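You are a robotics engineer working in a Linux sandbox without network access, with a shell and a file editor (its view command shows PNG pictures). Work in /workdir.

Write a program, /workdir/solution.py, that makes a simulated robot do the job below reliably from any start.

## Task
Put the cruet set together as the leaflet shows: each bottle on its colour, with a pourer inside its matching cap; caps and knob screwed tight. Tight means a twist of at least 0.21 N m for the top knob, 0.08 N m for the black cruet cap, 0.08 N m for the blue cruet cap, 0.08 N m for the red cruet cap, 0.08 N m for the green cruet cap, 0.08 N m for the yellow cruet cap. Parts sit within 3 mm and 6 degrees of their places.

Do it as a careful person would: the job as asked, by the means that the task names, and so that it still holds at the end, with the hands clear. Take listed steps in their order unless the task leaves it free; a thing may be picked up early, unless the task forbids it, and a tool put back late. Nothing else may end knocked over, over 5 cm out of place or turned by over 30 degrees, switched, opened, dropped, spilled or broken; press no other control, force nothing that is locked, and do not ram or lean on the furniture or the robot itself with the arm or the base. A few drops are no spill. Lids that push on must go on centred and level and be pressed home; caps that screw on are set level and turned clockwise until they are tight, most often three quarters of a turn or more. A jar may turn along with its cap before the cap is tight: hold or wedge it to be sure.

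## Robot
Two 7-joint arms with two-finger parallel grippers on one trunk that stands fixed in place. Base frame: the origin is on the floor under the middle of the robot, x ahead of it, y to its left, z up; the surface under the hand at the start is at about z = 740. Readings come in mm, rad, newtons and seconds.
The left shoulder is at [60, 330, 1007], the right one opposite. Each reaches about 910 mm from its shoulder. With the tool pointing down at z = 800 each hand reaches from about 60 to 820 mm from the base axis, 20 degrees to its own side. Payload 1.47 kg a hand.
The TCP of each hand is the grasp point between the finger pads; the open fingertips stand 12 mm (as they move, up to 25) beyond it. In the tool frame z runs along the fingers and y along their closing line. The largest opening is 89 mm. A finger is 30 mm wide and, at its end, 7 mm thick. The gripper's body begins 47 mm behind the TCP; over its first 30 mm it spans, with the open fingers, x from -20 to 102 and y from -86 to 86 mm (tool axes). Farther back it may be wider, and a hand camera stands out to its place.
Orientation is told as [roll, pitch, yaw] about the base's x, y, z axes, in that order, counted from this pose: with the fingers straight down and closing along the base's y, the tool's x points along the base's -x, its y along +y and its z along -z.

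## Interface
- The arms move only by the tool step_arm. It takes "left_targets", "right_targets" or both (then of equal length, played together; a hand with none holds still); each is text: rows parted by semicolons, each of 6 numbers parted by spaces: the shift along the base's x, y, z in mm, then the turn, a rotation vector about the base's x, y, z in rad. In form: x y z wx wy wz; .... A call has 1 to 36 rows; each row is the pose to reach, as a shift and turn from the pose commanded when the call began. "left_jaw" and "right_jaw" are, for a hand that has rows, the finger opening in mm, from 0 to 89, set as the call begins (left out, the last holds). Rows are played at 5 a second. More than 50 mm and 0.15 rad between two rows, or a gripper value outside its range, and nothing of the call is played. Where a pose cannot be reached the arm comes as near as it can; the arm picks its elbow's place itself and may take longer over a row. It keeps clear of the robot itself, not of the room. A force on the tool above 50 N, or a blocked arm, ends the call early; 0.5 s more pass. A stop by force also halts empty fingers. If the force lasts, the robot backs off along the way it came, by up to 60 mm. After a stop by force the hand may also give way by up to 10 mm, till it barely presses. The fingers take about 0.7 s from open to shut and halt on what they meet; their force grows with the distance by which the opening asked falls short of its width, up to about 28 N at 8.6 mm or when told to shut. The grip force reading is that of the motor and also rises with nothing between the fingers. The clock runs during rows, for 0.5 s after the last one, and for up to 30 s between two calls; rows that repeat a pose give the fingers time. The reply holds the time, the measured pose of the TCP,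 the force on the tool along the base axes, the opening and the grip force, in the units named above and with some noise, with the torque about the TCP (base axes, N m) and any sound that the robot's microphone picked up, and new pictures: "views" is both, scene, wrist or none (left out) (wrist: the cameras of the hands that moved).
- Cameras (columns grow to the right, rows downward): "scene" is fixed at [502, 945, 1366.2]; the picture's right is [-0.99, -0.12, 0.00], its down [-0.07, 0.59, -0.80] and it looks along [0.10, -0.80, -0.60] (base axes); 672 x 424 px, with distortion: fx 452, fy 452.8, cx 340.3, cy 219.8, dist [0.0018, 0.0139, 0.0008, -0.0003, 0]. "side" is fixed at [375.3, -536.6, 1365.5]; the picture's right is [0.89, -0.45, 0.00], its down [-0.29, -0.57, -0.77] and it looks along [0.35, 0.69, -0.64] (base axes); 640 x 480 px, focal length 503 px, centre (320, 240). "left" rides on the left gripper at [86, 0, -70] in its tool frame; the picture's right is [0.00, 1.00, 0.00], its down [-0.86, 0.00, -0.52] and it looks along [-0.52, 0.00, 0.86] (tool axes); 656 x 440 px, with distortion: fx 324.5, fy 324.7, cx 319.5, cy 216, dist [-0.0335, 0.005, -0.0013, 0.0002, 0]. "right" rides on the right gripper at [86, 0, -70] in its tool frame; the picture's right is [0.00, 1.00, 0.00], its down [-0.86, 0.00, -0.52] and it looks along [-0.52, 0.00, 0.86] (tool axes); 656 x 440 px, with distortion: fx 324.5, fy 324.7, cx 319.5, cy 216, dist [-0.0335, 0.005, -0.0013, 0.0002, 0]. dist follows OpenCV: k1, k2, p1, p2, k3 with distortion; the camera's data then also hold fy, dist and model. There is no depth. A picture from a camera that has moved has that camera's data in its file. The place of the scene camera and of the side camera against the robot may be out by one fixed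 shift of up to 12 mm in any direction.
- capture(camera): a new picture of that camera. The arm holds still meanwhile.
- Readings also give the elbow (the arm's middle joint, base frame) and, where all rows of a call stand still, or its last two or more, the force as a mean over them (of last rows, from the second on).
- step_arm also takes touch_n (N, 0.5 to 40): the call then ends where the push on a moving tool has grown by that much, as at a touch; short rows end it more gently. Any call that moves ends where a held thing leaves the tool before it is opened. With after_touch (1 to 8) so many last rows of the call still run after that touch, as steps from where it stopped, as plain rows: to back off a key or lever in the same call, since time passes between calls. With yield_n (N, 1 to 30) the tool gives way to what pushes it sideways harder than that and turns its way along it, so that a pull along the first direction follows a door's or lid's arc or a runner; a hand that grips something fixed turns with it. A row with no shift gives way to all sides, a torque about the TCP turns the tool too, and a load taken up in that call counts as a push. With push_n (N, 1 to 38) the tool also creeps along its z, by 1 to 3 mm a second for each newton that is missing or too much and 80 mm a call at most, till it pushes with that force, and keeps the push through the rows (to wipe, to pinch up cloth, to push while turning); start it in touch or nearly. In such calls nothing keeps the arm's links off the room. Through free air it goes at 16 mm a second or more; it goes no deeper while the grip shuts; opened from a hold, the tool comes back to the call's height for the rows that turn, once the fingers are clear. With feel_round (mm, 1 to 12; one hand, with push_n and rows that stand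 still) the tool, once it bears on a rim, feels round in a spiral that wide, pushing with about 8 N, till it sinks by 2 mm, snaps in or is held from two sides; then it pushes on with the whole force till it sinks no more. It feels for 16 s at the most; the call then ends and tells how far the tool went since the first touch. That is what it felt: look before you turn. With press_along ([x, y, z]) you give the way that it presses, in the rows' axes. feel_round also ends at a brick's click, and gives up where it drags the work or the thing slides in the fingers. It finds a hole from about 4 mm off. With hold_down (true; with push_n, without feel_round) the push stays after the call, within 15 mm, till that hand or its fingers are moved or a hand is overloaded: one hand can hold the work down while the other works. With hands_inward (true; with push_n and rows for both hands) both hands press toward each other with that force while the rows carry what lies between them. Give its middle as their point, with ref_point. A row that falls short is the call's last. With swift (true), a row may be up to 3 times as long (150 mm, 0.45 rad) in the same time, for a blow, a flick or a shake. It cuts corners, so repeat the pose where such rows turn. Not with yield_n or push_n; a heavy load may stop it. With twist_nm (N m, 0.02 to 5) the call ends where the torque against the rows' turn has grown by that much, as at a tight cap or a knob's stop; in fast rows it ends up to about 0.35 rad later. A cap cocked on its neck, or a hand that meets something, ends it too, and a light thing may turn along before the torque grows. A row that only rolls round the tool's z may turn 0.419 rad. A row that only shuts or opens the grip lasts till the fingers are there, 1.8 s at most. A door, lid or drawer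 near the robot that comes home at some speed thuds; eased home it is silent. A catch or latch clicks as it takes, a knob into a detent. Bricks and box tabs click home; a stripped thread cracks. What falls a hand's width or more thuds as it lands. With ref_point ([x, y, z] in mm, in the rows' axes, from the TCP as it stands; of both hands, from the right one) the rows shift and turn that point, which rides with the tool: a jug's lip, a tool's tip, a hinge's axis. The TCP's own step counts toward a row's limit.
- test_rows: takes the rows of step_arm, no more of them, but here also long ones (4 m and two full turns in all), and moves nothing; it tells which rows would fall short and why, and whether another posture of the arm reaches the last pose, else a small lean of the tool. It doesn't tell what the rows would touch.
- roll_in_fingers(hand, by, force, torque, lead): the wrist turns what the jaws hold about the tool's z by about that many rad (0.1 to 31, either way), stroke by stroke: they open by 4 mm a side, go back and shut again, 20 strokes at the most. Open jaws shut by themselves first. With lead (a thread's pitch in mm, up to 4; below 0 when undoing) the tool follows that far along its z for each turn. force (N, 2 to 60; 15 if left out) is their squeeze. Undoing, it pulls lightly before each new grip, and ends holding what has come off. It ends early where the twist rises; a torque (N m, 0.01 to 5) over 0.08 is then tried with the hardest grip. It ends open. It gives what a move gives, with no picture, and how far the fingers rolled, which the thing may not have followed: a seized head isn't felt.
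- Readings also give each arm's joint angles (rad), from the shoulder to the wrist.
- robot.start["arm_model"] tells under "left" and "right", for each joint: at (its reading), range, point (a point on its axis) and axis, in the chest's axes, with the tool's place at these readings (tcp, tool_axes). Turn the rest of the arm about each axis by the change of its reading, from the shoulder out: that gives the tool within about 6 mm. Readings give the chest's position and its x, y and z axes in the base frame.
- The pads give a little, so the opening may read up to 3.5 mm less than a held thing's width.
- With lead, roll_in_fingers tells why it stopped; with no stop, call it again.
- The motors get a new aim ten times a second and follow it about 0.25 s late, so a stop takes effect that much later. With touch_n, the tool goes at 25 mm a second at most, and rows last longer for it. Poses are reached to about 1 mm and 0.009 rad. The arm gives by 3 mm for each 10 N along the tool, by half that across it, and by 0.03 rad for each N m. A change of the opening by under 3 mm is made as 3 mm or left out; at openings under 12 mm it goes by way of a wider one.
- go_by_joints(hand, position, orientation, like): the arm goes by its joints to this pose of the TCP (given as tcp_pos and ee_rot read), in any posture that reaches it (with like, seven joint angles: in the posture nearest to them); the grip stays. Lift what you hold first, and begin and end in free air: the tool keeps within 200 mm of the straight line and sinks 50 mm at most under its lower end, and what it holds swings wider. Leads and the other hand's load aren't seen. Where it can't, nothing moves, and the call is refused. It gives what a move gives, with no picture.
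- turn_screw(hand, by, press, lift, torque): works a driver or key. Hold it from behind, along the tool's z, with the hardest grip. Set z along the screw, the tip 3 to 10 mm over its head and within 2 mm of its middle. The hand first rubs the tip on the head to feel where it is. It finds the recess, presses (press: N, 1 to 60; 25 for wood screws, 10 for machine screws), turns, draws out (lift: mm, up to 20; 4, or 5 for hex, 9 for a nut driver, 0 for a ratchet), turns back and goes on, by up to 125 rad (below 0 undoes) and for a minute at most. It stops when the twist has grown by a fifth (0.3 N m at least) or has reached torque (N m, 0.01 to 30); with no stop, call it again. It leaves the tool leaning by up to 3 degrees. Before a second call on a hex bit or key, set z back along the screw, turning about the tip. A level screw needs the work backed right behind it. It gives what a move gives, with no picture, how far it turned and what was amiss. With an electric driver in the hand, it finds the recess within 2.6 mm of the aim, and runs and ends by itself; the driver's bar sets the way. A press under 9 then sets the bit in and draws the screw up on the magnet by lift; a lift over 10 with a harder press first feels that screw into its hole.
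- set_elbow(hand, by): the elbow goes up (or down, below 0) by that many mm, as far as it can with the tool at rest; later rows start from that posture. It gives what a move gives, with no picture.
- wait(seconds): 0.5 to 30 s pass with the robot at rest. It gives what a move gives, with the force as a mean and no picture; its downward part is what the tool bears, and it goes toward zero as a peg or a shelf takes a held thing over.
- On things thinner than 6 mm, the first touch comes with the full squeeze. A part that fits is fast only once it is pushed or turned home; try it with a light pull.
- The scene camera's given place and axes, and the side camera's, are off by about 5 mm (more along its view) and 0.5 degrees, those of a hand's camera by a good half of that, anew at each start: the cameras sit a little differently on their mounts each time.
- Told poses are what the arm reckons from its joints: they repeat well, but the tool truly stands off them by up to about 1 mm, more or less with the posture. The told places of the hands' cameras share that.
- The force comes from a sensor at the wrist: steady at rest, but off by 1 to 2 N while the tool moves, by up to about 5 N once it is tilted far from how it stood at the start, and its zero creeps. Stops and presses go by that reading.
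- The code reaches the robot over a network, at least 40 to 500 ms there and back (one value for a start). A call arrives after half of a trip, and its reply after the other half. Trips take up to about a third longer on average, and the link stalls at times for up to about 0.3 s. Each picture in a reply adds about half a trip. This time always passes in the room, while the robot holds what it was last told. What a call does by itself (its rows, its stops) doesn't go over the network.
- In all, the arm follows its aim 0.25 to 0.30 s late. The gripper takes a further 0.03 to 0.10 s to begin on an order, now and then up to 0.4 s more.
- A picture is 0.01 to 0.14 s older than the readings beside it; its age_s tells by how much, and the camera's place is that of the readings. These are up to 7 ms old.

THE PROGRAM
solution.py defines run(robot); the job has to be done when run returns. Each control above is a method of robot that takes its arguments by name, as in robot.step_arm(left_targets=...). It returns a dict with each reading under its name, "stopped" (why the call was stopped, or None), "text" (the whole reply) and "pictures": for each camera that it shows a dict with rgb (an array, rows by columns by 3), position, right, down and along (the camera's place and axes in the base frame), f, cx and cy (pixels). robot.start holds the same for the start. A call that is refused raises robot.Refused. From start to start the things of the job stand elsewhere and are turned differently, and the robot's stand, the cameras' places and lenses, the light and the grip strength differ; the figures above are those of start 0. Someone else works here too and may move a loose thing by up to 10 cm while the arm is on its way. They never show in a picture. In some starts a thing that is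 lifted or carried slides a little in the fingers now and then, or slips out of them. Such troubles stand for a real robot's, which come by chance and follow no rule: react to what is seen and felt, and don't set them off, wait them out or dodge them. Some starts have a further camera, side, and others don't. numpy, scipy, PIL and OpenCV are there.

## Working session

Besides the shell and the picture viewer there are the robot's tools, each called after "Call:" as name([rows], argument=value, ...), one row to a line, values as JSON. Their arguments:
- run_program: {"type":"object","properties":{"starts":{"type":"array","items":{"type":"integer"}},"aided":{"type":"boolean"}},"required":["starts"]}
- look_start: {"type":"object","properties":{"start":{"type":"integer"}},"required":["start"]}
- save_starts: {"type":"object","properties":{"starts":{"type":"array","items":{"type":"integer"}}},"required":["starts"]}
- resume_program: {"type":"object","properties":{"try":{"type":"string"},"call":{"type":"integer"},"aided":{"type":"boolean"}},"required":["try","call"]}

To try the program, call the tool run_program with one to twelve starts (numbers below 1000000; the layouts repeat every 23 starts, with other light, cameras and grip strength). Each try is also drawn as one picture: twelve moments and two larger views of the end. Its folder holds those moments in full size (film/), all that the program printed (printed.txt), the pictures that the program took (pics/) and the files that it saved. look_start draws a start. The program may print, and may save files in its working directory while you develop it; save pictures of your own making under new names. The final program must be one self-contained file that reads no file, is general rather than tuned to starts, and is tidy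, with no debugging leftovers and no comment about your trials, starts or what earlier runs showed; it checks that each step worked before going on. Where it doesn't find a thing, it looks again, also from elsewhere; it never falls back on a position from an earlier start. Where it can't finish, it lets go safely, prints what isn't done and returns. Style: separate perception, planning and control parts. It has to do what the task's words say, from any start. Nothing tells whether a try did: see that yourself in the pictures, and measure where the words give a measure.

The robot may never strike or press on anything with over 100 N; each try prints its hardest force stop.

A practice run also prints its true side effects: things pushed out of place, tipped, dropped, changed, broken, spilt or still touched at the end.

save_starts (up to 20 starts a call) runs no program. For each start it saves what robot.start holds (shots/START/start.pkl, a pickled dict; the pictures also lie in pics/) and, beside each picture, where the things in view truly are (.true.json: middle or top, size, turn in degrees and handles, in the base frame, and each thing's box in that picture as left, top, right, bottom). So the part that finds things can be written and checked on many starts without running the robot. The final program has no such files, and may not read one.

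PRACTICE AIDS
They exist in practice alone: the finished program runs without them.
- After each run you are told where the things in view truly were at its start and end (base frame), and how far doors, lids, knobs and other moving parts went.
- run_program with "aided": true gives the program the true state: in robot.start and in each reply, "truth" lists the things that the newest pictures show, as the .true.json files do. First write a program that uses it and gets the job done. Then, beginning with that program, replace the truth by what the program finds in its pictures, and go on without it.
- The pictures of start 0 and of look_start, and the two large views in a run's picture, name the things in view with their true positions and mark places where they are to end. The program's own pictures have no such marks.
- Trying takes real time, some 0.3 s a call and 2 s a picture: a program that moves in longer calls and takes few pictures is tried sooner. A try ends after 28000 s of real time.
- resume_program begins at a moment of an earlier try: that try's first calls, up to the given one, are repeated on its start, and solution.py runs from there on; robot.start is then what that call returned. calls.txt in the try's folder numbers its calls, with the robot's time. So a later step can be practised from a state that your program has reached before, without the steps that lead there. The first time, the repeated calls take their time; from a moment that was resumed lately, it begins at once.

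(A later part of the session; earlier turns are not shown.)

```bash
cd /workdir; cat src/35_close* src/40_plan*
```

```text
# --------------------------------------------------------------------------------------------
# Perception: close looks, and what is known of the table
# --------------------------------------------------------------------------------------------

def find_again(part, views, others, mats):
    """A loose part as close views show it near where it is expected, or None."""
    rest = [view.without(others, mats) for view in views]
    judges = (views, others) if part.shape is BOTTLE else (rest, ())
    if part.shape is GUARD:
        found = [refine(track(part, views, others), views, (4, 4, 3, 0.05, 0.05, 0.1), others)]
    else:
        found = fits_near(part.kind, part.middle, 16, views, others, mats, 1.0)
    for seen in best(replace(fit, score=likeness(fit, *judges)) for fit in found):
        if seen.score > (0.2 if seen.shape is POURER and seen.tilt > 1 else 0.3) or edge_score(seen, *judges) > 0.55:
            return upmost(seen)
    return None


def track(part, views, others=()):
    """The stand or the guard, if it may have shifted and turned a little."""
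    guesses = [part.moved(turn=UP * turn * DEG) for turn in range(-10, 11, 2)]
    return refine(best(search(guesses, views, 12, 1.0, others))[0], views, SLIDE_AND_TURN, others)


def find_guard_turn(guard, view, others):
    """The guard on the rod, however it is turned."""
    guesses = [guard.moved(turn=UP * turn) for turn in headings(72, 1) - SLOT_ANGLE / 2]
    return refine(best(search(guesses, [view], 1, 1.0, others))[0], [view], (0.5, 0.5, 3, 0.02, 0.02, 0.1), others, (3, 2, 2))


def find_in_hand(part, view):
    """A part between the fingers, which may have slid down on the pads."""
    found = search([part.raised(-slide) for slide in np.arange(-1.5, 18, 0.5)], [view], 1, 0.5)
    slid, kept = best(found)[0], best(found[:7])[0]
    return part.raised(slid.origin[2] - part.origin[2]) if slid.score > 1.25 * kept.score + 0.02 else part


LEAST_PRESENCE = {SHORT_SLEEVE: 0.27, GUARD: 0.45, LONG_SLEEVE: 0.17}


def presence(part, view, others):
    """How well the picture bears out those of a part's edges that the other things don't account for."""
    pixels, normals, fullness = view.normals(*visible_edges(part, view, others))
    for other in others:
        known, known_normals, _ = view.normals(*visible_edges(other, view))
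        gap = pixels[:, None] - known
        alike = (norm(gap, axis=2) < 9) & (abs((gap * known_normals).sum(2)) < 4) & (abs(normals @ known_normals.T) > 0.85)
        fullness = fullness * ~alike.any(1)
    return fullness @ view.agreement(pixels, normals) / (fullness.sum() + 10)


class Bench:
    """What is known to be on the table; fitted lists the parts on the stand, in the stand's axes."""

    def __init__(self):
        self.mats, self.leaflet, self.stand, self.fitted, self.loose = [], None, None, [], []
        self.work_spot = None

    def on_stand(self, part):
        return replace(part, origin=self.stand.to_base(part.origin), axes=self.stand.axes @ part.axes)

    def assembly(self):
        return replace(self.stand, shape=stand_with(tuple(self.fitted)))

    def things(self, *but):
        """All that stands up from the table and the mats."""
        things = [self.leaflet, self.stand, *self.loose, *(self.on_stand(part) for part in self.fitted if part not in but)]
        return [thing for thing in things if thing and thing not in but]

    def relief(self, *but, keep_off=None):
        """The heights of everything, and of a wide zone round a place that is to be kept off."""
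        zones = [] if keep_off is None else [Part(KEEP_OUT, at_height(keep_off, TABLE))]
        return Relief([*self.mats, *fittings_of(self.mats), *self.things(*but), *zones])


# --------------------------------------------------------------------------------------------
# Planning: reach, clearance and routes
# --------------------------------------------------------------------------------------------

def box_points(boxes, spacing):
    """Points all over the faces of boxes."""
    found = []
    for box in boxes:
        bounds = box.reshape(3, 2)
        grid = np.array(list(product(*(np.linspace(a, b, int(np.ceil((b - a) / spacing)) + 1) for a, b in bounds))))
        found.append(grid[((grid == bounds[:, 0]) | (grid == bounds[:, 1])).any(1)])
    return np.vstack(found)


@lru_cache(maxsize=None)
def hand_points(opening):
    """Points on the fingers, closely spaced, and on the rest of the hand (tool axes)."""
    boxes = finger_boxes(opening)
    slim = boxes[:, 4] > fingertip(opening) - 50
    return box_points(boxes[slim], 4), box_points([*boxes[~slim], *HAND_BOXES], 14)


class Relief:
    """The height of whatever stands on the table, on a grid of 1 mm."""
    CORNER, SIZE = np.array([200, -450]), np.array([780, 1250])

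    def __init__(self, things):
        heights = np.full(self.SIZE, TABLE, np.float32)
        hulls = [thing.to_base(hull) for thing in things for hull in thing.shape.hulls]
        for hull in sorted(hulls, key=lambda points: points[:, 2].max()):
            cells = np.rint(hull[:, :2] - self.CORNER).astype(np.int32)
            cv2.fillConvexPoly(heights, cv2.convexHull(cells[:, ::-1].copy()), float(hull[:, 2].max()))
        self.widened = {0: heights}

    def under(self, points, margin=0):
        """The greatest height within a margin of each point."""
        if margin not in self.widened:
            known = max(m for m in self.widened if m < margin)
            heights = self.widened[known]
            for m in range(known, margin):
                heights = cv2.dilate(heights, cv2.getStructuringElement((cv2.MORPH_CROSS, cv2.MORPH_RECT)[m % 2], (3, 3)))
            self.widened[margin] = heights
        cells = np.clip(np.rint(points[..., :2] - self.CORNER).astype(int), 0, self.SIZE - 1)
        return self.widened[margin][cells[..., 0], cells[..., 1]]

    def depth(self, points, margin=0):
        """How far the points have to rise to keep that margin from everything."""
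        return (self.under(points, margin) - points[:, 2]).max()


SIDES = ("left", "right")
CRUISE = TABLE + 205


class Reach:
    """The geometry of one arm. A pose's coordinates are its place, its heading and its lean as a rotation vector."""
    STRETCH, FOLDED = 638, 215  # shoulder to wrist
    UPPER_ARM, FOREARM = 298, 351
    WRIST = box_points(np.array([(-120, 45, -50, 50, -50, 0)], float), 25)

    def __init__(self, side):
        self.side = side
        self.shoulder = np.array([60.0, 330.0 if side == "left" else -330.0, 1007.0])

    def outward(self, place):
        return heading_of(place[:2] - self.shoulder[:2])

    def coordinates(self, pose):
        pointing, outward = pose.axes[:, 2], self.outward(pose.origin)
        lean = np.array([pointing[1], -pointing[0], 0]) / np.sinc(np.arccos(min(1.0, -pointing[2])) / np.pi)
        heading = heading_of(turned(-lean) @ pose.axes[:, 0])
        return np.array([*pose.origin, outward + wrap(heading - outward), *lean[:2]])

    @staticmethod
    def pose_at(coordinates):
        return Pose(coordinates[:3], turned([*coordinates[4:], 0]) @ hand_axes(coordinates[3]))

    def elbow(self, wrist):
        span = wrist - self.shoulder
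        length = norm(span)
        along = min(self.UPPER_ARM, (length ** 2 + self.UPPER_ARM ** 2 - self.FOREARM ** 2) / (2 * length))
        return self.shoulder + along * span / length + np.sqrt(self.UPPER_ARM ** 2 - along ** 2) * unit(across(UP, span))

    def wrist(self, pose):
        """The wrist joint stands off the tool's axis, on the side of the elbow; its x points back to that axis."""
        pointing = pose.axes[:, 2]
        side = -level(self.outward(pose.origin))
        for _ in range(2):
            side = unit(across(self.elbow(pose.origin - 247 * pointing + 76 * side) - pose.origin, pointing))
        return Pose(pose.origin - 247 * pointing + 76 * side, np.column_stack([-side, np.cross(pointing, side), -pointing]))

    def twist(self, pose):
        """The angle of the last joint."""
        return heading_of(pose.axes[:, 0] @ self.wrist(pose).axes)

    def allows(self, pose):
        """Whether a pose is in reach and well away from those in which the tool's axis meets the elbow."""
        wrist = self.wrist(pose)
        elbow = across(self.elbow(wrist.origin) - pose.origin, pose.axes[:, 2])
        return (abs(self.twist(pose)) < 2.55 and self.FOLDED < norm(wrist.origin - self.shoulder) < self.STRETCH
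                and norm(elbow) > 110 + 1.2 * max(0, elbow[2]) * (pose.axes[:, 2] @ level(self.outward(pose.origin)) > 0))

    def bulk(self, pose, opening):
        """Points on the fingers, and on the rest of the hand and the wrist."""
        fingers, rest = (pose.to_base(points) for points in hand_points(round(opening)))
        return fingers, np.vstack([rest, self.wrist(pose).to_base(self.WRIST)])

    def clearance(self, pose, opening, relief):
        """The room that the hand has to all sides if it comes straight down to a pose; -1 if it has none."""
        fingers, rest = self.bulk(pose, opening)
        room = -1
        for margin in (0, 1, 2, 3, 5, 8):
            if relief.depth(fingers, margin) > -1 or relief.depth(rest, margin + 6) > -4:
                break
            room = margin
        return room

    def above(self, pose, load, relief):
        """The pose, raised till the load and the hand, however far it is open, are well clear of everything."""
        points = [load.at(pose).skin()] if load else []
        points = np.vstack(points + [np.vstack(self.bulk(pose, opening)) for opening in ([load.width] if load else [20, 89])])
        return pose.raised(max(0, relief.depth(points, 14) + 14, MAT + 38 - points[:, 2].min()))

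    def headroom(self, pose):
        """How far a pose can be raised."""
        span = self.wrist(pose).origin - self.shoulder
        return np.sqrt(max(0, (self.STRETCH - 8) ** 2 - span[:2] @ span[:2])) - span[2]

    def line(self, start, goal, step, swing=0.13):
        """Poses that lead straight to a goal, each at most a step and a swing from the last."""
        a, b = self.coordinates(start), self.coordinates(goal)
        count = 1 + int(max(norm(b[:3] - a[:3]) / step, norm(b[3:] - a[3:]) / swing))
        while True:
            poses = [self.pose_at(c) for c in np.linspace(a, b, count + 1)]
            if all(norm(p.turn_to(q)) <= swing for p, q in zip(poses, poses[1:])):
                return poses[1:]
            count += 1

    def route(self, start, goal, load, relief):
        """Poses that lead from above a start to above a goal, closely spaced where they descend.

        A load is kept low; an empty hand goes far at full height.
        """
        way = [start, *self.line(start, goal, 7.5, 0.034)]
        least = np.array([self.above(pose, load, relief).origin[2] for pose in way])
        if not load and apart(start.origin, goal.origin) > 150:
            least = np.maximum(least, [min(CRUISE, pose.origin[2] + self.headroom(pose)) for pose in way])
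        index = np.arange(len(way))
        heights = (ndimage.maximum_filter1d(least, 5) - 6 * abs(index - index[:, None])).max(1)
        heights = np.minimum(np.maximum.accumulate(heights), np.maximum.accumulate(heights[::-1])[::-1])
        rows = (index % 4 == 0) | (index == index[-1]) | (np.gradient(heights) < -1.8)
        return [way[i].raised(heights[i] - way[i].origin[2]) for i in index[rows]]


# --------------------------------------------------------------------------------------------
# Planning: grasps, and moves that bring a part upright and within the left hand's reach
# --------------------------------------------------------------------------------------------

LEANS = (-38 * DEG, 58.1 * DEG)  # the camera is on the lower side below zero


@dataclass(eq=False)
class Grasp:
    """A hand's pose on a part; it also stands for the load while the hand holds it."""
    side: str
    part: Part
    pose: Pose
    width: float
    opening: float
    merit: float = 0.0

    def at(self, pose):
        """The part when the hand has a pose."""
        return self.part.carried(self.pose, pose)

    def pose_for(self, origin, axes):
        """The pose with these tool axes that puts the part's foot at a point."""
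        return Pose(origin - self.at(Pose(np.zeros(3), axes)).origin, axes)


def stands(part):
    return part.tilt < 15 * DEG


def grip_pose(part, station, width, axes, depth=8.0, aside=0.0):
    """The pose that has a point of the part's axis so deep between the pads and so far off their middle."""
    return Pose(part.along(station) - axes @ [aside, 0, fingertip(width) - depth], axes)


def grip_options(part, straight):
    """Tool axes, height on the part's axis, width, depth and offset on the pads of all ways to take a part."""
    if straight:
        settle = turned(np.cross(UP, part.axis)) if part.shape is GUARD else np.eye(3)
        return [(settle @ hand_axes(h), *STANDING_GRIP[part.shape], 8, 0) for h in headings(360, 7.5)]
    if abs(part.axis[2]) > 0.9:
        grip = (STANDING_GRIP if stands(part) else LYING_GRIP)[part.shape]
        leans = (0, 15, 28, 40) if stands(part) else (-35, 0, 15, 30, 45, 55)
        return [(hand_axes(h, lean * DEG), *grip, depth, aside) for h, lean, depth, aside
                in product(headings(360, 15), leans, (8, 4), (0,) if stands(part) else (-9, 0, 9))]
    crosswise = [turned(roll * DEG * part.axis) @ hand_axes(part.heading + flip, lean * DEG)
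                 for flip, lean, roll in product((0, np.pi), (-35, -25, -15, 0, 15, 30, 45, 55), (0, -12, 12, -24, 24))
                 if roll == 0 or lean in (-15, 0, 15, 30)]
    options = [(axes, *LYING_GRIP[part.shape], depth, aside) for axes, depth, aside in product(crosswise, (9, 6, 4), (0, -5, 5, -9, 9))]
    if part.shape.height < 75:
        options += [(hand_axes(part.heading + flip, lean * DEG), part.shape.height / 2, part.shape.height, depth, 0)
                    for flip, lean, depth in product((-np.pi / 2, np.pi / 2), (0, 15, 30), (3, 0, -3))]
    return options


def possible_grasps(reach, part, relief, options):
    """Those of the ways to take a part that an arm can come down to."""
    for axes, station, width, depth, aside in options:
        pose = grip_pose(part, station, width, axes, depth, aside)
        shut = pose.to_base(hand_points(round(width + 1.5))[0])
        if relief.depth(shut) > -1 or not (reach.allows(pose) and reach.allows(pose.raised(120))):
            continue
        if width != part.shape.height and part.shape.distance(part.to_own(shut)).min() < 0:
            continue
        rooms = {gap: reach.clearance(pose, width + 2 * gap, relief) for gap in (6, 4, 2.5)}
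        gap = max(rooms, key=lambda g: min(g, rooms[g] + 0.5))
        merit = (min(gap, rooms[gap] + 0.5, 3.5) + 0.1 * (gap + rooms[gap]) + 0.3 * depth - 0.1 * abs(aside)
                 - np.arccos(min(1.0, -axes[2, 2])) - 3 * abs(axes[2, 1]) - 0.2 * abs(reach.twist(pose)))
        if rooms[gap] >= 0:
            yield Grasp(reach.side, part, pose, width, width + 2 * gap, merit)


def grasps(reach, part, relief, straight=False):
    """The grasps of a part, the best first; straight ones are along the part's axis."""
    return sorted(possible_grasps(reach, part, relief, grip_options(part, straight)), key=lambda grasp: -grasp.merit)


def free_spots(relief, mats, count=8):
    """Flat free places that suit both arms, the roomiest first."""
    grid = np.array(list(product(np.arange(-260, 0, 15) + mats[1].origin[0], range(-200, 301, 15))))
    heights = relief.under(grid)
    flat = abs(relief.under(grid[:, None] + 30 * level(headings(360, 45))[:, :2]) - heights[:, None]).max(1) < 1
    room = sum(relief.under(grid, margin) < heights + 11 for margin in (30, 45, 60, 80, 100))
    stretch = sum(np.maximum(abs(norm(grid - Reach(side).shoulder[:2], axis=1) - 500) - 30, 0) for side in SIDES)
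    spots = []
    for i in np.argsort(stretch / 40 - room + 0.5 * (heights > TABLE) + abs(grid[:, 0] - mats[1].origin[0] + 225) / 200):
        if flat[i] and room[i] and heights[i] <= MAT + 1 and all(apart(grid[i], spot) > 40 for spot in spots) and len(spots) < count:
            spots.append(at_height(grid[i], heights[i]))
    return spots


def work_left(part):
    """A measure of the handling that a part still needs at a free spot: it is best stood up with its top toward the arm."""
    if stands(part):
        return 4 * part.tilt
    away = abs(wrap(heading_of(-part.axis) - Reach("left").outward(part.origin), np.pi if part.shape in SLEEVES else 2 * np.pi))
    return 10 + 10 * part.tilt + 2 * away


def set_down_leans(part, axes, rests):
    """The leans at which a hand that took a part with these axes can let it go to rest at one of these tilts.

    A part that is nearly upright rights itself.
    """
    shape, (x, y, z) = part.shape, part.axis @ axes
    slant = 0.0 if stands(part) else min(13 * DEG, 0.42 * np.arctan2(shape.tubes[0, 4], shape.middle))
    tilts = {sign * tilt for tilt in (*rests, slant) for sign in ((1, -1) if tilt < 3 else (1,))}
    leans = {round(wrap(np.arctan2(x, -z) - tilt, np.pi if shape in SLEEVES else 2 * np.pi), 4) for tilt in tilts}
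    return [lean for lean in sorted(leans) if LEANS[0] < lean < LEANS[1] and abs(y) < 0.7]


def can_be_stood_up(part, relief):
    """Whether one of the hands can take a part so as to stand it up in one go."""
    options = [option for option in grip_options(part, False)
               if abs(part.axis @ option[0][:, 1]) < 0.1 and set_down_leans(part, option[0], [0.0])]
    return any(grasp.merit > 2.5 for side in SIDES for grasp in possible_grasps(Reach(side), part, relief, options))


def set_downs(reach, grasp, spots, relief):
    """Merits and poses of the ways in which a hand can set its load down, the best first."""
    found = []
    leans = set_down_leans(grasp.part, grasp.pose.axes, grasp.part.shape.rests) or [0.0]
    for lean, heading in product(leans, headings(360, 20)):
        axes = hand_axes(heading, lean)
        hanging = upmost(grasp.at(Pose(np.zeros(3), axes)))
        foot = at_height(hanging.middle, hanging.skin()[:, 2].min())
        fall = max(0, foot[2] + 1.1 - (hand_points(round(grasp.width))[0] @ axes[2]).min())
        for rank, spot in enumerate(spots if fall < (2.5 if stands(hanging) else 12) else []):
            pose = Pose(spot - foot + fall * UP, axes)
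            if not reach.allows(pose) or relief.depth(grasp.at(pose).skin(), 8) > 0.5:
                continue
            if reach.clearance(pose, grasp.width + 12, relief) >= 5 and reach.allows(pose.raised(120)):
                awkward = abs(reach.twist(pose)) * (0.2 + abs(lean))
                found.append((-work_left(upmost(grasp.at(pose))) - 0.3 * fall - 0.3 * rank - awkward, pose))
                break
    return sorted(found, key=lambda option: -option[0])


def transfers(part, relief, spots, at_hand):
    """Grasps, each with a pose to let go at, that bring a part to one of the spots and nearer to standing.

    The best come first, with a preference for the side that is at hand. Those after which the part
    still cannot be stood up come last.
    """
    found = []
    for reach in map(Reach, SIDES):
        tried = Counter()
        for grasp in grasps(reach, part, relief):
            slant = tuple(np.rint(8 * part.axis @ grasp.pose.axes))
            tried[slant] += 1
            if tried[slant] > (2 if stands(part) else 6):
                continue
            for rank, (merit, pose) in enumerate(set_downs(reach, grasp, spots, relief)):
                after = upmost(grasp.at(pose))
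                if (rank < 3 or not stands(after)) and (work_left(after) < work_left(part) - 1 or apart(after.middle, part.middle) > 30):
                    found.append((grasp.merit + merit + 1.5 * (reach.side == at_hand), grasp, pose, after))
    promising, others = {}, []
    for _, grasp, pose, after in sorted(found, key=lambda option: -option[0]):
        key = (*np.rint(after.middle / 10), *np.rint(8 * after.axis))
        if key not in promising and len(promising) < 30:
            promising[key] = stands(after) or can_be_stood_up(after, relief)
        if promising.get(key):
            yield grasp, pose
        else:
            others.append((grasp, pose))
    yield from others
```

```bash
cd /workdir; cat src/45_plan2* src/50_arm* src/55_skills*
```

```text
# --------------------------------------------------------------------------------------------
# Planning: viewpoints, and the work at the stand
# --------------------------------------------------------------------------------------------

EYE = np.array([86.0, 0.0, -70.0])  # tool axes


def best_pose(options, purpose):
    """The best of several poses, each given after its merit."""
    if not options:
        raise Setback(f"there is no way to {purpose}")
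    return max(options, key=lambda option: option[0])[1]


def viewpoints(reach, part, like, others, relief, count):
    """Poses, turned much like a given one, from which a hand's camera sees a part close by and from several sides."""
    outward, size = reach.outward(part.middle), np.hypot(part.shape.radius, part.shape.height / 2)
    screens = [other for other in others if apart(other.middle, part.middle) < other.shape.radius + 150]
    heading, options = reach.coordinates(like)[3], []
    attitudes = [*product([heading, *(outward + np.radians([-90, -45, 0, 45, 90]))], (0, 22)), (outward, 40)]
    for (heading, lean), aside in product(attitudes, (-55, 0, 55)):
        axes = hand_axes(heading, lean * DEG)
        pose = reach.above(Pose(part.middle - axes @ [35 - 0.3 * size, aside, 70 + 0.6 * size], axes), None, relief)
        ray = pose.to_own(part.middle) - EYE
        if reach.allows(pose) and 3 * DEG < np.arctan2(-ray[0], ray[2]) < 33 * DEG:
            seen = 1 - screened(part.skin(), pose.to_base(EYE), screens).mean()
            options.append((4 * seen - norm(ray) / 100 - 0.3 * norm(like.turn_to(pose)) - (lean / 35) ** 3, unit(axes @ ray), pose))
    chosen = []
    for _ in range(min(count, len(options))):
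        chosen.append(max(options, key=lambda o: o[0] - sum(2 * ramp(norm(o[1] - c[1]), 0.65, 0) for c in chosen)))
    return sorted((option[2] for option in chosen), key=lambda pose: -norm(like.turn_to(pose)))


def work_spot(relief, mats):
    """A roomy place for the stand, near the robot and in front of the gap between the mats."""
    gap = np.mean([mat.origin[:2] for mat in mats], 0)
    grid = np.array(list(product(np.arange(max(400, gap[0] - 250), 600, 10), np.arange(60, 350, 10))))
    room = sum(relief.under(grid, margin) < MAT + 9 for margin in (105, 115, 125, 140, 155, 170))
    merit = room - norm((grid - [425, gap[1] + 15]) / [30, 60], axis=1) - 100 * (relief.under(grid, 102) > TABLE)
    return at_height(grid[merit.argmax()], TABLE)


def seating(reach, load, seat, relief):
    """The pose in which a hand holds its load in its seat with the most room for its fingers."""
    upright = load.pose.axes.T @ load.part.axes
    options = []
    for heading in headings(360, 72 if seat.shape is GUARD else 9):
        pose = load.pose_for(seat.origin, seat.axes @ tilted(heading, 0) @ upright.T)
        if reach.allows(pose):
            room = reach.clearance(pose.raised(WAY_IN[seat.shape][2]), load.width + 8, relief)
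            options.append((room - abs(reach.twist(pose)), pose))
    return best_pose(options, f"reach the seat of the {seat.name}")


def pressing(reach, stand, relief):
    """A pose in which shut fingers bear on the stand's rim, between two slots, with the hand well out of the way."""
    options = []
    for slot, swing, lean in product(range(5), range(-45, 46, 15), (60, 52, 45)):
        outward = stand.heading + (slot + 0.5) * SLOT_ANGLE
        heading = wrap(outward + np.pi + swing * DEG)
        axes = hand_axes(heading, lean * DEG)
        pose = Pose(stand.middle + 82 * level(outward) - axes @ [-15, 0, fingertip(0)], axes)
        if 70 * DEG < heading < 120 * DEG:
            options.append((reach.clearance(pose.raised(2), 0, relief) - abs(heading - 95 * DEG) + lean / 20, pose))
    return best_pose(options, "hold the stand")


def ring_grip(reach, guard, relief):
    """A pose in which the fingers take one of the guard's rings by its sides, with the hand leaning off the rod."""
    options = []
    for slot in SLOTS:
        ring = replace(guard, origin=guard.to_base(slot))
        pose = grip_pose(ring, 2.3, RING_WIDTH, hand_axes(heading_of(ring.origin - guard.origin), -20 * DEG), 6, -6)
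        if reach.allows(pose):
            options.append((reach.clearance(pose, RING_WIDTH + 10, relief) - abs(reach.twist(pose)), pose))
    return best_pose(options, "turn the guard")


HOLD_HEADING = 95 * DEG


def holding(bottle):
    """The pose in which the right hand grips a bottle from the side, just above the guard."""
    return grip_pose(bottle, 62, 42, hand_axes(HOLD_HEADING, 87 * DEG), 9)


# --------------------------------------------------------------------------------------------
# Control: one arm
# --------------------------------------------------------------------------------------------

class Arm(Reach):
    """Drives one arm and keeps its latest readings; load is the Grasp of what it carries."""
    ZERO_AXES = np.diag([-1.0, 1.0, -1.0])

    def __init__(self, robot, side):
        super().__init__(side)
        self.robot, self.camera, self.load = robot, Camera(), None
        self.read(robot.start)
        self.aim = self.pose
        place = np.array([330, 520 * np.sign(self.shoulder[1]), 970])
        self.parked = Pose(place, hand_axes(self.outward(place)))

    def read(self, reply):
        names = "tcp_pos", "ee_rot", "force", "wrist_torque", "joint angles", "elbow"
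        position, angles, self.force, self.torque, self.joints, elbow = (np.array(reply[f"{self.side}_{name}"], float) for name in names)
        self.pose = Pose(position, Rotation.from_euler("xyz", angles).as_matrix() @ self.ZERO_AXES)
        self.opening, self.squeeze, self.elbow_height = reply[f"{self.side}_width"], reply[f"{self.side}_grip_force"], elbow[2]

    def rows(self, poses):
        steps, turn = [], np.zeros(3)
        for pose in poses:
            short = self.aim.turn_to(pose)
            turn = short if norm(short - turn) < np.pi else short - 2 * np.pi * unit(short)
            steps.append((*(pose.origin - self.aim.origin), *turn))
        return {f"{self.side}_targets": "; ".join(" ".join(f"{value:.4f}" for value in step) for step in steps)}

    def play(self, poses, jaw=None, **stops):
        """Goes through poses, one in each row. Returns whether one of the stops asked for ended it."""
        jaws = {} if jaw is None else {f"{self.side}_jaw": float(np.clip(jaw, 0, 89))}
        for first in range(0, len(poses), 36):
            batch = poses[first:first + 36]
            reply = self.robot.step_arm(**self.rows(batch), **jaws, **stops)
            self.read(reply)
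            trouble = reply["stopped"] or ("out of reach" in reply["text"] and "a pose is out of reach")
            self.aim = self.part_way(batch[-1]) if "row's line" in reply["text"] else self.pose if trouble else batch[-1]
            self.check_load()
            if stops and reply["stopped"]:
                return True
            if trouble:
                raise Setback(f"{self.side} arm: {trouble.split(';')[0]}")
        return False

    def part_way(self, goal):
        """The pose on the way to a goal that is nearest to where the hand is."""
        way = goal.origin - self.aim.origin
        share = (self.pose.origin - self.aim.origin) @ way / (way @ way + 1e-9)
        return self.aim.moved(share * way, share * self.aim.turn_to(goal))

    def check_load(self):
        if self.load and abs(self.opening - self.load.width) > 3.5:
            name = self.load.part.name
            self.load = replace(self.load, width=self.opening) if self.opening > 5 and self.squeeze > 8 else None
            raise Setback(f"the {name} slipped")

    def settle(self):
        """In free air: corrects the reckoning of the commanded pose a little by the measured one."""
        self.aim = self.aim.moved(0.2 * (self.pose.origin - self.aim.origin), 0.2 * self.aim.turn_to(self.pose))

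    def glide(self, goal, step=35, swing=0.13, rest=1, **options):
        """Goes straight to a pose, by a step and a swing a row. Returns whether a stop ended it."""
        return self.play(self.line(self.aim, goal, step, swing) + [goal] * rest, **options)

    def grip(self, opening):
        self.play([self.aim], jaw=opening)

    def travel(self, goal, relief, opening=None):
        """Goes up and across, to end high above a goal."""
        way = self.route(self.aim, goal, self.load, relief)
        rise = self.line(self.aim, way[0], 25) + way[:1] if way[0].origin[2] > self.aim.origin[2] + 1 else []
        if rise and opening is not None:
            self.play(rise[:-1])
            rise = []
        self.play(rise + way[1:] + way[-1:], jaw=opening)
        self.settle()

    def can_visit(self, stops, relief):
        """Whether the arm can travel to each of these poses in turn, with the load given beside it, and right itself."""
        last = stops[-1][0].origin
        upright = hand_axes(self.outward(last), 25 * DEG if apart(last, self.shoulder) > 640 else 0)
        keys = [self.aim]
        for goal, load in [*stops, (Pose(at_height(last - 80 * level(self.outward(last)), CRUISE), upright), None)]:
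            way = self.route(keys[-1], goal, load, relief)
            keys += [way[i] for i in np.unique(np.linspace(0, len(way) - 1, 10).round().astype(int))] + [goal]
        try:
            return "fall short" not in self.robot.test_rows(**self.rows(keys[1:]))["text"]
        except self.robot.Refused:
            return False

    def raise_elbow(self):
        """The elbow sinks to one side over many moves; this brings it back up, where the planning expects it."""
        sunk = self.elbow(self.wrist(self.pose).origin)[2] - self.elbow_height
        if sunk > 15:
            self.read(self.robot.set_elbow(hand=self.side, by=float(sunk)))
            self.settle()

    @property
    def wound_up(self):
        return abs(self.joints[2]) > 1.0 or abs(self.joints[4]) > 1.5

    def home(self):
        """Parks in the posture from which all joints can turn equally far both ways."""
        angles = Rotation.from_matrix(self.parked.axes @ self.ZERO_AXES).as_euler("xyz")
        self.read(self.robot.go_by_joints(hand=self.side, position=self.parked.origin.tolist(), orientation=angles.tolist(),
                                          like=[-0.3, -0.5, -0.3, 2.5, -0.1, 1.1, 0.1]))
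        self.aim = self.pose

    def park(self, relief):
        if apart(self.pose.origin, self.parked.origin) > 10:
            self.travel(self.parked, relief)
        if self.wound_up:
            self.home()

    def look(self):
        picture = self.robot.capture(camera=self.side)["pictures"][self.side]
        return View(picture, self.pose.origin, self.pose.axes, self.opening, self.camera)


# --------------------------------------------------------------------------------------------
# Control: taking, inserting and screwing
# --------------------------------------------------------------------------------------------

def approach(arm, goal):
    """Goes straight to a pose, ready to stop at a touch, and slowly at the end so as to meet it closely."""
    way = goal.origin - arm.aim.origin
    close = goal.moved(-way * 6 / max(6, norm(way)))
    touched = arm.play(arm.line(arm.aim, close, 35) + arm.line(close, goal, 1.3), touch_n=4)
    if touched and norm(arm.pose.origin - goal.origin) > 2.5:
        raise Setback(f"the {arm.side} hand met something")


def lower(arm, goal, slow_from, near):
    """Lowers the hand to a little below a goal, or till it touches; returns how far above the goal it ended.

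    A touch that is not near the goal counts only if a harder push gets no further.
    """
    if arm.aim.origin[2] > goal.origin[2] + slow_from and arm.glide(goal.raised(slow_from), rest=0, touch_n=4):
        return arm.pose.origin[2] - goal.origin[2]
    height = np.inf
    for force in (2.5, 5, 6, 6):
        touched = arm.glide(goal.raised(-4), 1.3, touch_n=force)
        before, height = height, arm.pose.origin[2] - goal.origin[2]
        if not touched or height < near or height > before - 1.5:
            break
    return height


def clasp(arm, width):
    arm.grip(0)
    if not -3.5 < arm.opening - width < min(2.5, 0.15 * width):
        raise Setback(f"the {arm.side} hand shut to {arm.opening:.0f} mm instead of {width:.0f} mm")


def pick(arm, grasp, relief):
    arm.travel(grasp.pose, relief, grasp.opening)
    approach(arm, grasp.pose)
    clasp(arm, grasp.width)
    miss = grasp.pose.to_own(arm.pose.origin) * [1, 0, 1]
    arm.load = replace(grasp, pose=grasp.pose.moved(grasp.pose.axes @ miss))
    arm.glide(arm.aim.raised(25), 8, rest=0)


def let_go(arm, gap):
    """Takes the push off the load and opens the fingers; returns the load as it then lies."""
    if arm.force[2] > 2:
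        arm.glide(arm.aim.raised(arm.force[2] / 2), 1)
    part, arm.load = arm.load.at(arm.pose), None
    arm.grip(arm.opening + 2 * gap)
    return part


def set_down(arm, pose, relief):
    """Lowers the load till it touches; returns it as it then lies."""
    arm.travel(pose, relief)
    height = lower(arm, pose, 16, 3)
    if height > 15:
        raise Setback(f"the {arm.load.part.name} met something")
    return let_go(arm, 6).raised(-height)


def withdraw(arm):
    """Draws the load a little way up; returns whether it came, and goes back if it is caught."""
    start = arm.aim
    caught = arm.glide(start.raised(10), 2, touch_n=3.5) and arm.force[2] < -3
    if caught:
        arm.glide(start, 2)
    return not caught


class Screwing:
    """Turns a knob or a cap clockwise in strokes; each begins at a pose and sweeps an angle."""
    PRESS = 2.5  # how far the hand aims below the part, to push it lightly

    def __init__(self, arm, shape, begin, sweep):
        self.arm, self.begin, self.sweep = arm, begin, sweep
        self.pitch, self.tight, self.enough = THREADS[shape]
        self.width = STANDING_GRIP[shape][1]
        self.idle = 0.0

    @property
    def turned(self):
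        return self.arm.twist(self.begin) - self.arm.twist(self.arm.aim)

    @property
    def torque(self):
        return self.arm.torque[2] - self.idle

    def pose(self, angle, press):
        return self.begin.moved(-UP * (press + self.pitch * angle / (2 * np.pi)), -UP * angle)

    def take(self):
        self.arm.glide(self.begin, swing=0.38)
        self.idle = self.arm.torque[2]
        clasp(self.arm, self.width)
        self.arm.glide(self.pose(0, self.PRESS), rest=0)

    def leave(self):
        end = self.pose(self.turned, 0)
        self.arm.glide(end, rest=0, jaw=self.width + 7)
        self.begin = replace(self.begin, origin=end.origin)

    def run_down(self, turns, torque):
        """Turns briskly till the part resists with a torque, by so many turns at most."""
        for _ in range(int(np.ceil(turns * 2 * np.pi / self.sweep))):
            self.take()
            seated = self.arm.glide(self.pose(self.sweep, self.PRESS), swing=0.25, rest=0, twist_nm=torque)
            self.leave()
            if seated:
                return

    def tighten(self, strokes):
        """Turns slowly, and then bit by bit, up to the torque aimed at; returns whether the part is tight."""
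        for _ in range(strokes):
            self.take()
            self.arm.glide(self.pose(self.sweep, self.PRESS), swing=0.05, twist_nm=0.4 * self.enough)
            borne = self.torque
            while borne < self.enough and self.turned < self.sweep - 0.01:
                self.arm.glide(self.pose(min(self.sweep, self.turned + 0.06), self.PRESS))
                borne = max(borne, self.torque)
            self.leave()
            LOG('BORNE', borne)
            if borne >= 1.25 * self.tight:
                return True
        return False


def touch_top(arm, part):
    """Feels with shut fingers how far the top of a part is above where it belongs; -4 if there is nothing."""
    goal = grip_pose(part, part.shape.height, 0, arm.aim.axes, 0.9)
    arm.glide(goal.raised(max(14, arm.aim.origin[2] - goal.origin[2])), 7)
    arm.grip(0)
    proud = lower(arm, goal, 14, np.inf)
    arm.glide(arm.aim.raised(20), rest=0)
    LOG('PROUD', proud)
    return proud
```

```bash
cd /workdir; sed -n 1,260p src/60_job.py
```

```text
# --------------------------------------------------------------------------------------------
# The job: looking
# --------------------------------------------------------------------------------------------

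# Where each camera goes to see the whole table (x, y, the hand's lean in degrees), and how these
# places are shifted from one survey to the next.
SURVEY = {"left": [(470, 600, 36), (670, 600, 33), (670, 380, 33), (670, 160, 33), (470, 160, 36), (470, 380, 36)],
          "right": [(470, -240, 36), (690, -240, 33), (690, -110, 33), (670, 20, 33), (470, 20, 36), (470, -110, 36)]}
SURVEY_SHIFTS = [(0, 0, 0), (-30, -60, 0), (15, 60, 0)]


class Lookout:
    """Moves the cameras about and keeps the bench up to date."""

    def __init__(self, robot):
        self.robot, self.bench = robot, Bench()
        self.arms = {side: Arm(robot, side) for side in SIDES}
        self.left, self.right = self.arms.values()
        self.finger_views = []
        self.survey_shifts = cycle(SURVEY_SHIFTS)

    def use(self, side):
        """An arm, with the other one out of its way."""
        self.arms["left" if side == "right" else "right"].park(self.bench.relief())
        return self.arms[side]

    def look_from(self, arm, pose, opening=None):
        arm.travel(pose, self.bench.relief(), opening)
        if arm.aim.origin[2] > pose.origin[2] + 5 and arm.glide(pose, touch_n=4):
            raise Setback(f"the {arm.side} hand met something")
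        return arm.look()

    def calibrate_cameras(self):
        finger_views = []
        for arm in self.arms.values():
            arm.home()
        for arm in self.arms.values():
            arm.glide(Pose(np.array([380, arm.shoulder[1], 930]), hand_axes(0.0, 25 * DEG)), jaw=0)
            views = [arm.look()]
            arm.grip(89)
            views.append(arm.look())
            find_fingers(arm.camera, views)
            calibrate(views)
            arm.camera.tint = table_tint(views[0])
            finger_views += views
        self.finger_views = finger_views

    def sweep(self):
        """Views of the whole table."""
        shift, views = next(self.survey_shifts), []
        for side in ("right", "left"):
            arm = self.use(side)
            for x, y, lean in SURVEY[side]:
                eye = np.array([x, y, TABLE + 315]) + shift
                axes = hand_axes(arm.outward(eye), lean * DEG)
                views.append(self.look_from(arm, Pose(eye - axes @ EYE, axes), 89))
        return views

    def survey(self):
        """Finds the stand and the loose parts anew; returns whether it found all."""
        bench, views = self.bench, self.sweep()
        if not bench.mats:
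            mats = find_mats(views)
            if len(mats) < 2:
                raise Setback("the mats were not found")
            *bench.mats, bench.leaflet = calibrate(self.finger_views, views, [*mats, find_leaflet(views, mats)])
        stand = find_stand(views, stand_with(tuple(bench.fitted)))
        if not stand:
            raise Setback("the stand was not found")
        bench.stand = replace(stand, shape=STAND)
        wanted = [part.kind for part in KIT if part not in bench.fitted]
        bench.loose = [upmost(part) for part in Finder(views, [stand, bench.leaflet], bench.mats, work_area(bench.mats)).find(wanted)]
        LOG('SURVEY', brief(stand), len(wanted), len(bench.loose), *map(brief, bench.loose))
        return len(bench.loose) == len(wanted)

    def see_stand(self, view, others=()):
        """Takes the stand's place from a view."""
        bench = self.bench
        stand = track(bench.assembly(), [view], [*bench.loose, *others])
        if stand.score < 0.35:
            LOG('LOST', brief(stand))
            raise Setback("the stand is not where it was")
        bench.stand = replace(stand, shape=STAND)
        bench.stand = refine(bench.stand, [view], SLIDE_AND_TURN, [*bench.things(bench.stand), *others], (3, 2, 2))
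        LOG('STAND', brief(stand), brief(bench.stand))

    def look_at_stand(self, step=KIT[0], twist=0):
        """A view with the left camera over a seat on the stand; the twist is in degrees."""
        arm, place = self.left, self.bench.on_stand(step).origin
        axes = hand_axes(arm.outward(place) + twist * DEG)
        view = self.look_from(arm, Pose(at_height(place, CRUISE) - axes @ [35, 0, 0], axes), 89)
        self.see_stand(view)
        return view

    def inspect(self, part, grasp):
        """Finds a loose part anew, from close by, with the hand that is to take it."""
        arm, bench = self.use(grasp.side), self.bench
        poses = viewpoints(arm, part, grasp.pose, bench.things(part), bench.relief(), 2 if stands(part) else 3)
        seen = find_again(part, [self.look_from(arm, pose, 89) for pose in poses], bench.things(part), bench.mats)
        LOG('INSPECT', brief(part), '->', brief(seen)); near(self.robot, part)
        if not seen:
            raise Setback(f"the {part.name} is not where it was")
        bench.loose[bench.loose.index(part)] = seen
        return seen

    def see_load(self, view):
        """Takes the height of the left hand's load in its fingers, and the stand's place, from a view."""
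        arm = self.left
        held = arm.load.at(arm.pose)
        arm.load = replace(arm.load, part=find_in_hand(held, view), pose=arm.pose)
        LOG('INHAND', arm.load.part.origin[2] - held.origin[2], brief(held)); near(self.robot, held)
        self.see_stand(view, [arm.load.part])

    def sees_on_rod(self, step):
        """Whether a sleeve or the guard shows in its seat, from one of several sides."""
        bench = self.bench
        for twist in (0, 70, -70):
            view = self.look_at_stand(step, twist)
            seat = bench.on_stand(step)
            if step.shape is GUARD:
                seen = find_guard_turn(seat, view, bench.things())
            else:
                seen = refine(seat, [view], (2, 2, 4, 0, 0, 0), bench.things(), (6, 4, 3, 2))
            LOG('CHECK', step.name, seen.origin - seat.origin, '%.2f' % presence(seen, view, bench.things())); near(self.robot, seat)
            if presence(seen, view, bench.things()) > LEAST_PRESENCE[step.shape] and norm(seen.origin - seat.origin) < 4:
                return True
        return False

    def feel_seat(self, step):
        """How far the top of what is in a seat stands above that of a seated part."""
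        seat = self.bench.on_stand(step)
        radial = heading_of(seat.origin - self.bench.stand.origin)
        self.look_at_stand(step, wrap(radial - self.left.outward(seat.origin), np.pi) / DEG)
        return touch_top(self.left, self.bench.on_stand(step))


# --------------------------------------------------------------------------------------------
# The job: fetching
# --------------------------------------------------------------------------------------------

class Fetcher(Lookout):
    """Moves loose things about."""

    def choose(self, part, at_hand=None, keep_off=None):
        """The best grasp of a part that an arm can carry out, with a pose to let go at; that is None if it can go to its seat."""
        bench, relief = self.bench, self.bench.relief(part)
        if stands(part) and keep_off is None:
            for grasp in grasps(self.left, part, relief, straight=True)[:12]:
                if self.use("left").can_visit([(grasp.pose, None)], bench.relief()):
                    return grasp, None
        spots = free_spots(bench.relief(part, keep_off=keep_off), bench.mats)
        for grasp, release in islice(transfers(part, relief, spots, at_hand), 60):
            if self.use(grasp.side).can_visit([(grasp.pose, None), (release, grasp)], relief):
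                return grasp, release
        return None, None

    def take(self, part, keep_off=None):
        """Looks closely at a part and picks it up. Returns it as it then is: in the left hand, or set down in a better way.

        Returns None if it cannot be taken.
        """
        bench = self.bench
        for arm in self.arms.values():
            if arm.wound_up:
                arm.park(bench.relief())
        grasp, _ = self.choose(part, None, keep_off)
        if grasp:
            part = self.inspect(part, grasp)
            self.arms[grasp.side].raise_elbow()
            grasp, release = self.choose(part, grasp.side, keep_off)
        if not grasp:
            return None
        arm = self.arms[grasp.side]
        LOG('GRASP', arm.side, '%.1f' % grasp.merit, grasp.opening, arm.coordinates(grasp.pose), arm.coordinates(release) if release else 'final')
        pick(arm, grasp, bench.relief())
        bench.loose.remove(part)
        if release:
            part = upmost(set_down(arm, release, bench.relief()))
            bench.loose.append(part)
        return part

    def make_room(self, place):
        """Moves one of the loose parts round a place away from it."""
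        for part in sorted(self.bench.loose, key=lambda part: apart(part.middle, place) - part.shape.radius):
            if 10 < apart(part.middle, place) < 150 + part.shape.radius and self.take(part, keep_off=place):
                return
        raise Setback("there is no room for the hand")

    def fetch(self, step):
        """Gets a part for this step into the left hand, upright."""
        for _ in range(7):
            parts = [part for part in self.bench.loose if part.kind == step.kind]
            if not parts:
                raise Setback(f"the {step.name} was not found")
            parts.sort(key=lambda part: 300 * part.tilt + apart(part.origin, self.left.shoulder))
            if not any(map(self.take, parts)):
                self.make_room(parts[0].middle)
            if self.left.load:
                return
        raise Setback(f"the {step.name} could not be stood up")

    def put_aside(self, arm):
        """Sets a load down at a free spot, or else where it was taken from."""
        relief = self.bench.relief()
        for spot in free_spots(self.bench.relief(keep_off=self.bench.stand.origin), self.bench.mats):
            for _, pose in set_downs(arm, arm.load, [spot], relief)[:3]:
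                if arm.can_visit([(pose, arm.load)], relief):
                    set_down(arm, pose, relief)
                    return
        lower(arm, arm.aim.raised(TABLE - arm.load.at(arm.aim).skin()[:, 2].min()), 16, 3)
        let_go(arm, 6)

    def clear_hands(self):
        """Lets go of everything and parks both hands."""
        for arm in sorted(self.arms.values(), key=lambda arm: not arm.load):
            if arm.load and withdraw(arm):
                self.put_aside(arm)
            arm.load = None
            if arm.squeeze > 5:
                arm.grip(arm.opening + 8)
            arm.park(self.bench.relief())

    def draw_up_stand(self):
        """Brings the stand to where both hands can work on it, by its rod or by its knob."""
        bench = self.bench
        self.look_at_stand()
        if bench.work_spot is None or apart(bench.work_spot, bench.stand.origin) > 45:
            bench.work_spot = work_spot(bench.relief(bench.stand, *bench.fitted), bench.mats)
            LOG('SPOT', bench.work_spot)
            if apart(bench.work_spot, bench.stand.origin) > 30:
                arm, handle = self.use("left"), bench.on_stand(KIT[3]) if bench.fitted else bench.stand
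                station, width = STANDING_GRIP[handle.shape]
                pose = grip_pose(handle, station, width, hand_axes(arm.outward(handle.origin)))
                pick(arm, Grasp("left", bench.assembly(), pose, width, 44), bench.relief())
                stand = set_down(arm, arm.load.pose_for(bench.work_spot, pose.axes), bench.relief(bench.stand, *bench.fitted))
                bench.stand = resting(STAND, stand.origin, TABLE, stand.heading)
                self.look_at_stand()


# --------------------------------------------------------------------------------------------
# The job: the leaflet's steps
# --------------------------------------------------------------------------------------------

class Assembler(Fetcher):
    """Goes through the leaflet's steps, looking before each and checking it afterwards."""
    SETBACKS_A_TASK, SETBACKS_IN_ALL = 6, 24

    def __init__(self, robot):
        super().__init__(robot)
        self.done, self.setbacks = set(), 0

    def set_up_stand(self, step):
        """Draws the stand up and looks at it from all sides, which also tells more closely how the left camera sits."""
        bench = self.bench
        self.draw_up_stand()
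        views = [self.look_at_stand(step, twist) for twist in (45, 135, -135, -45)]
        bench.stand, = calibrate(self.finger_views, views, [bench.stand], bench.loose)
        LOG('CAL', brief(bench.stand), self.left.camera.shift, self.left.camera.turn * 1000)

    def aim_at_seat(self, step):
```

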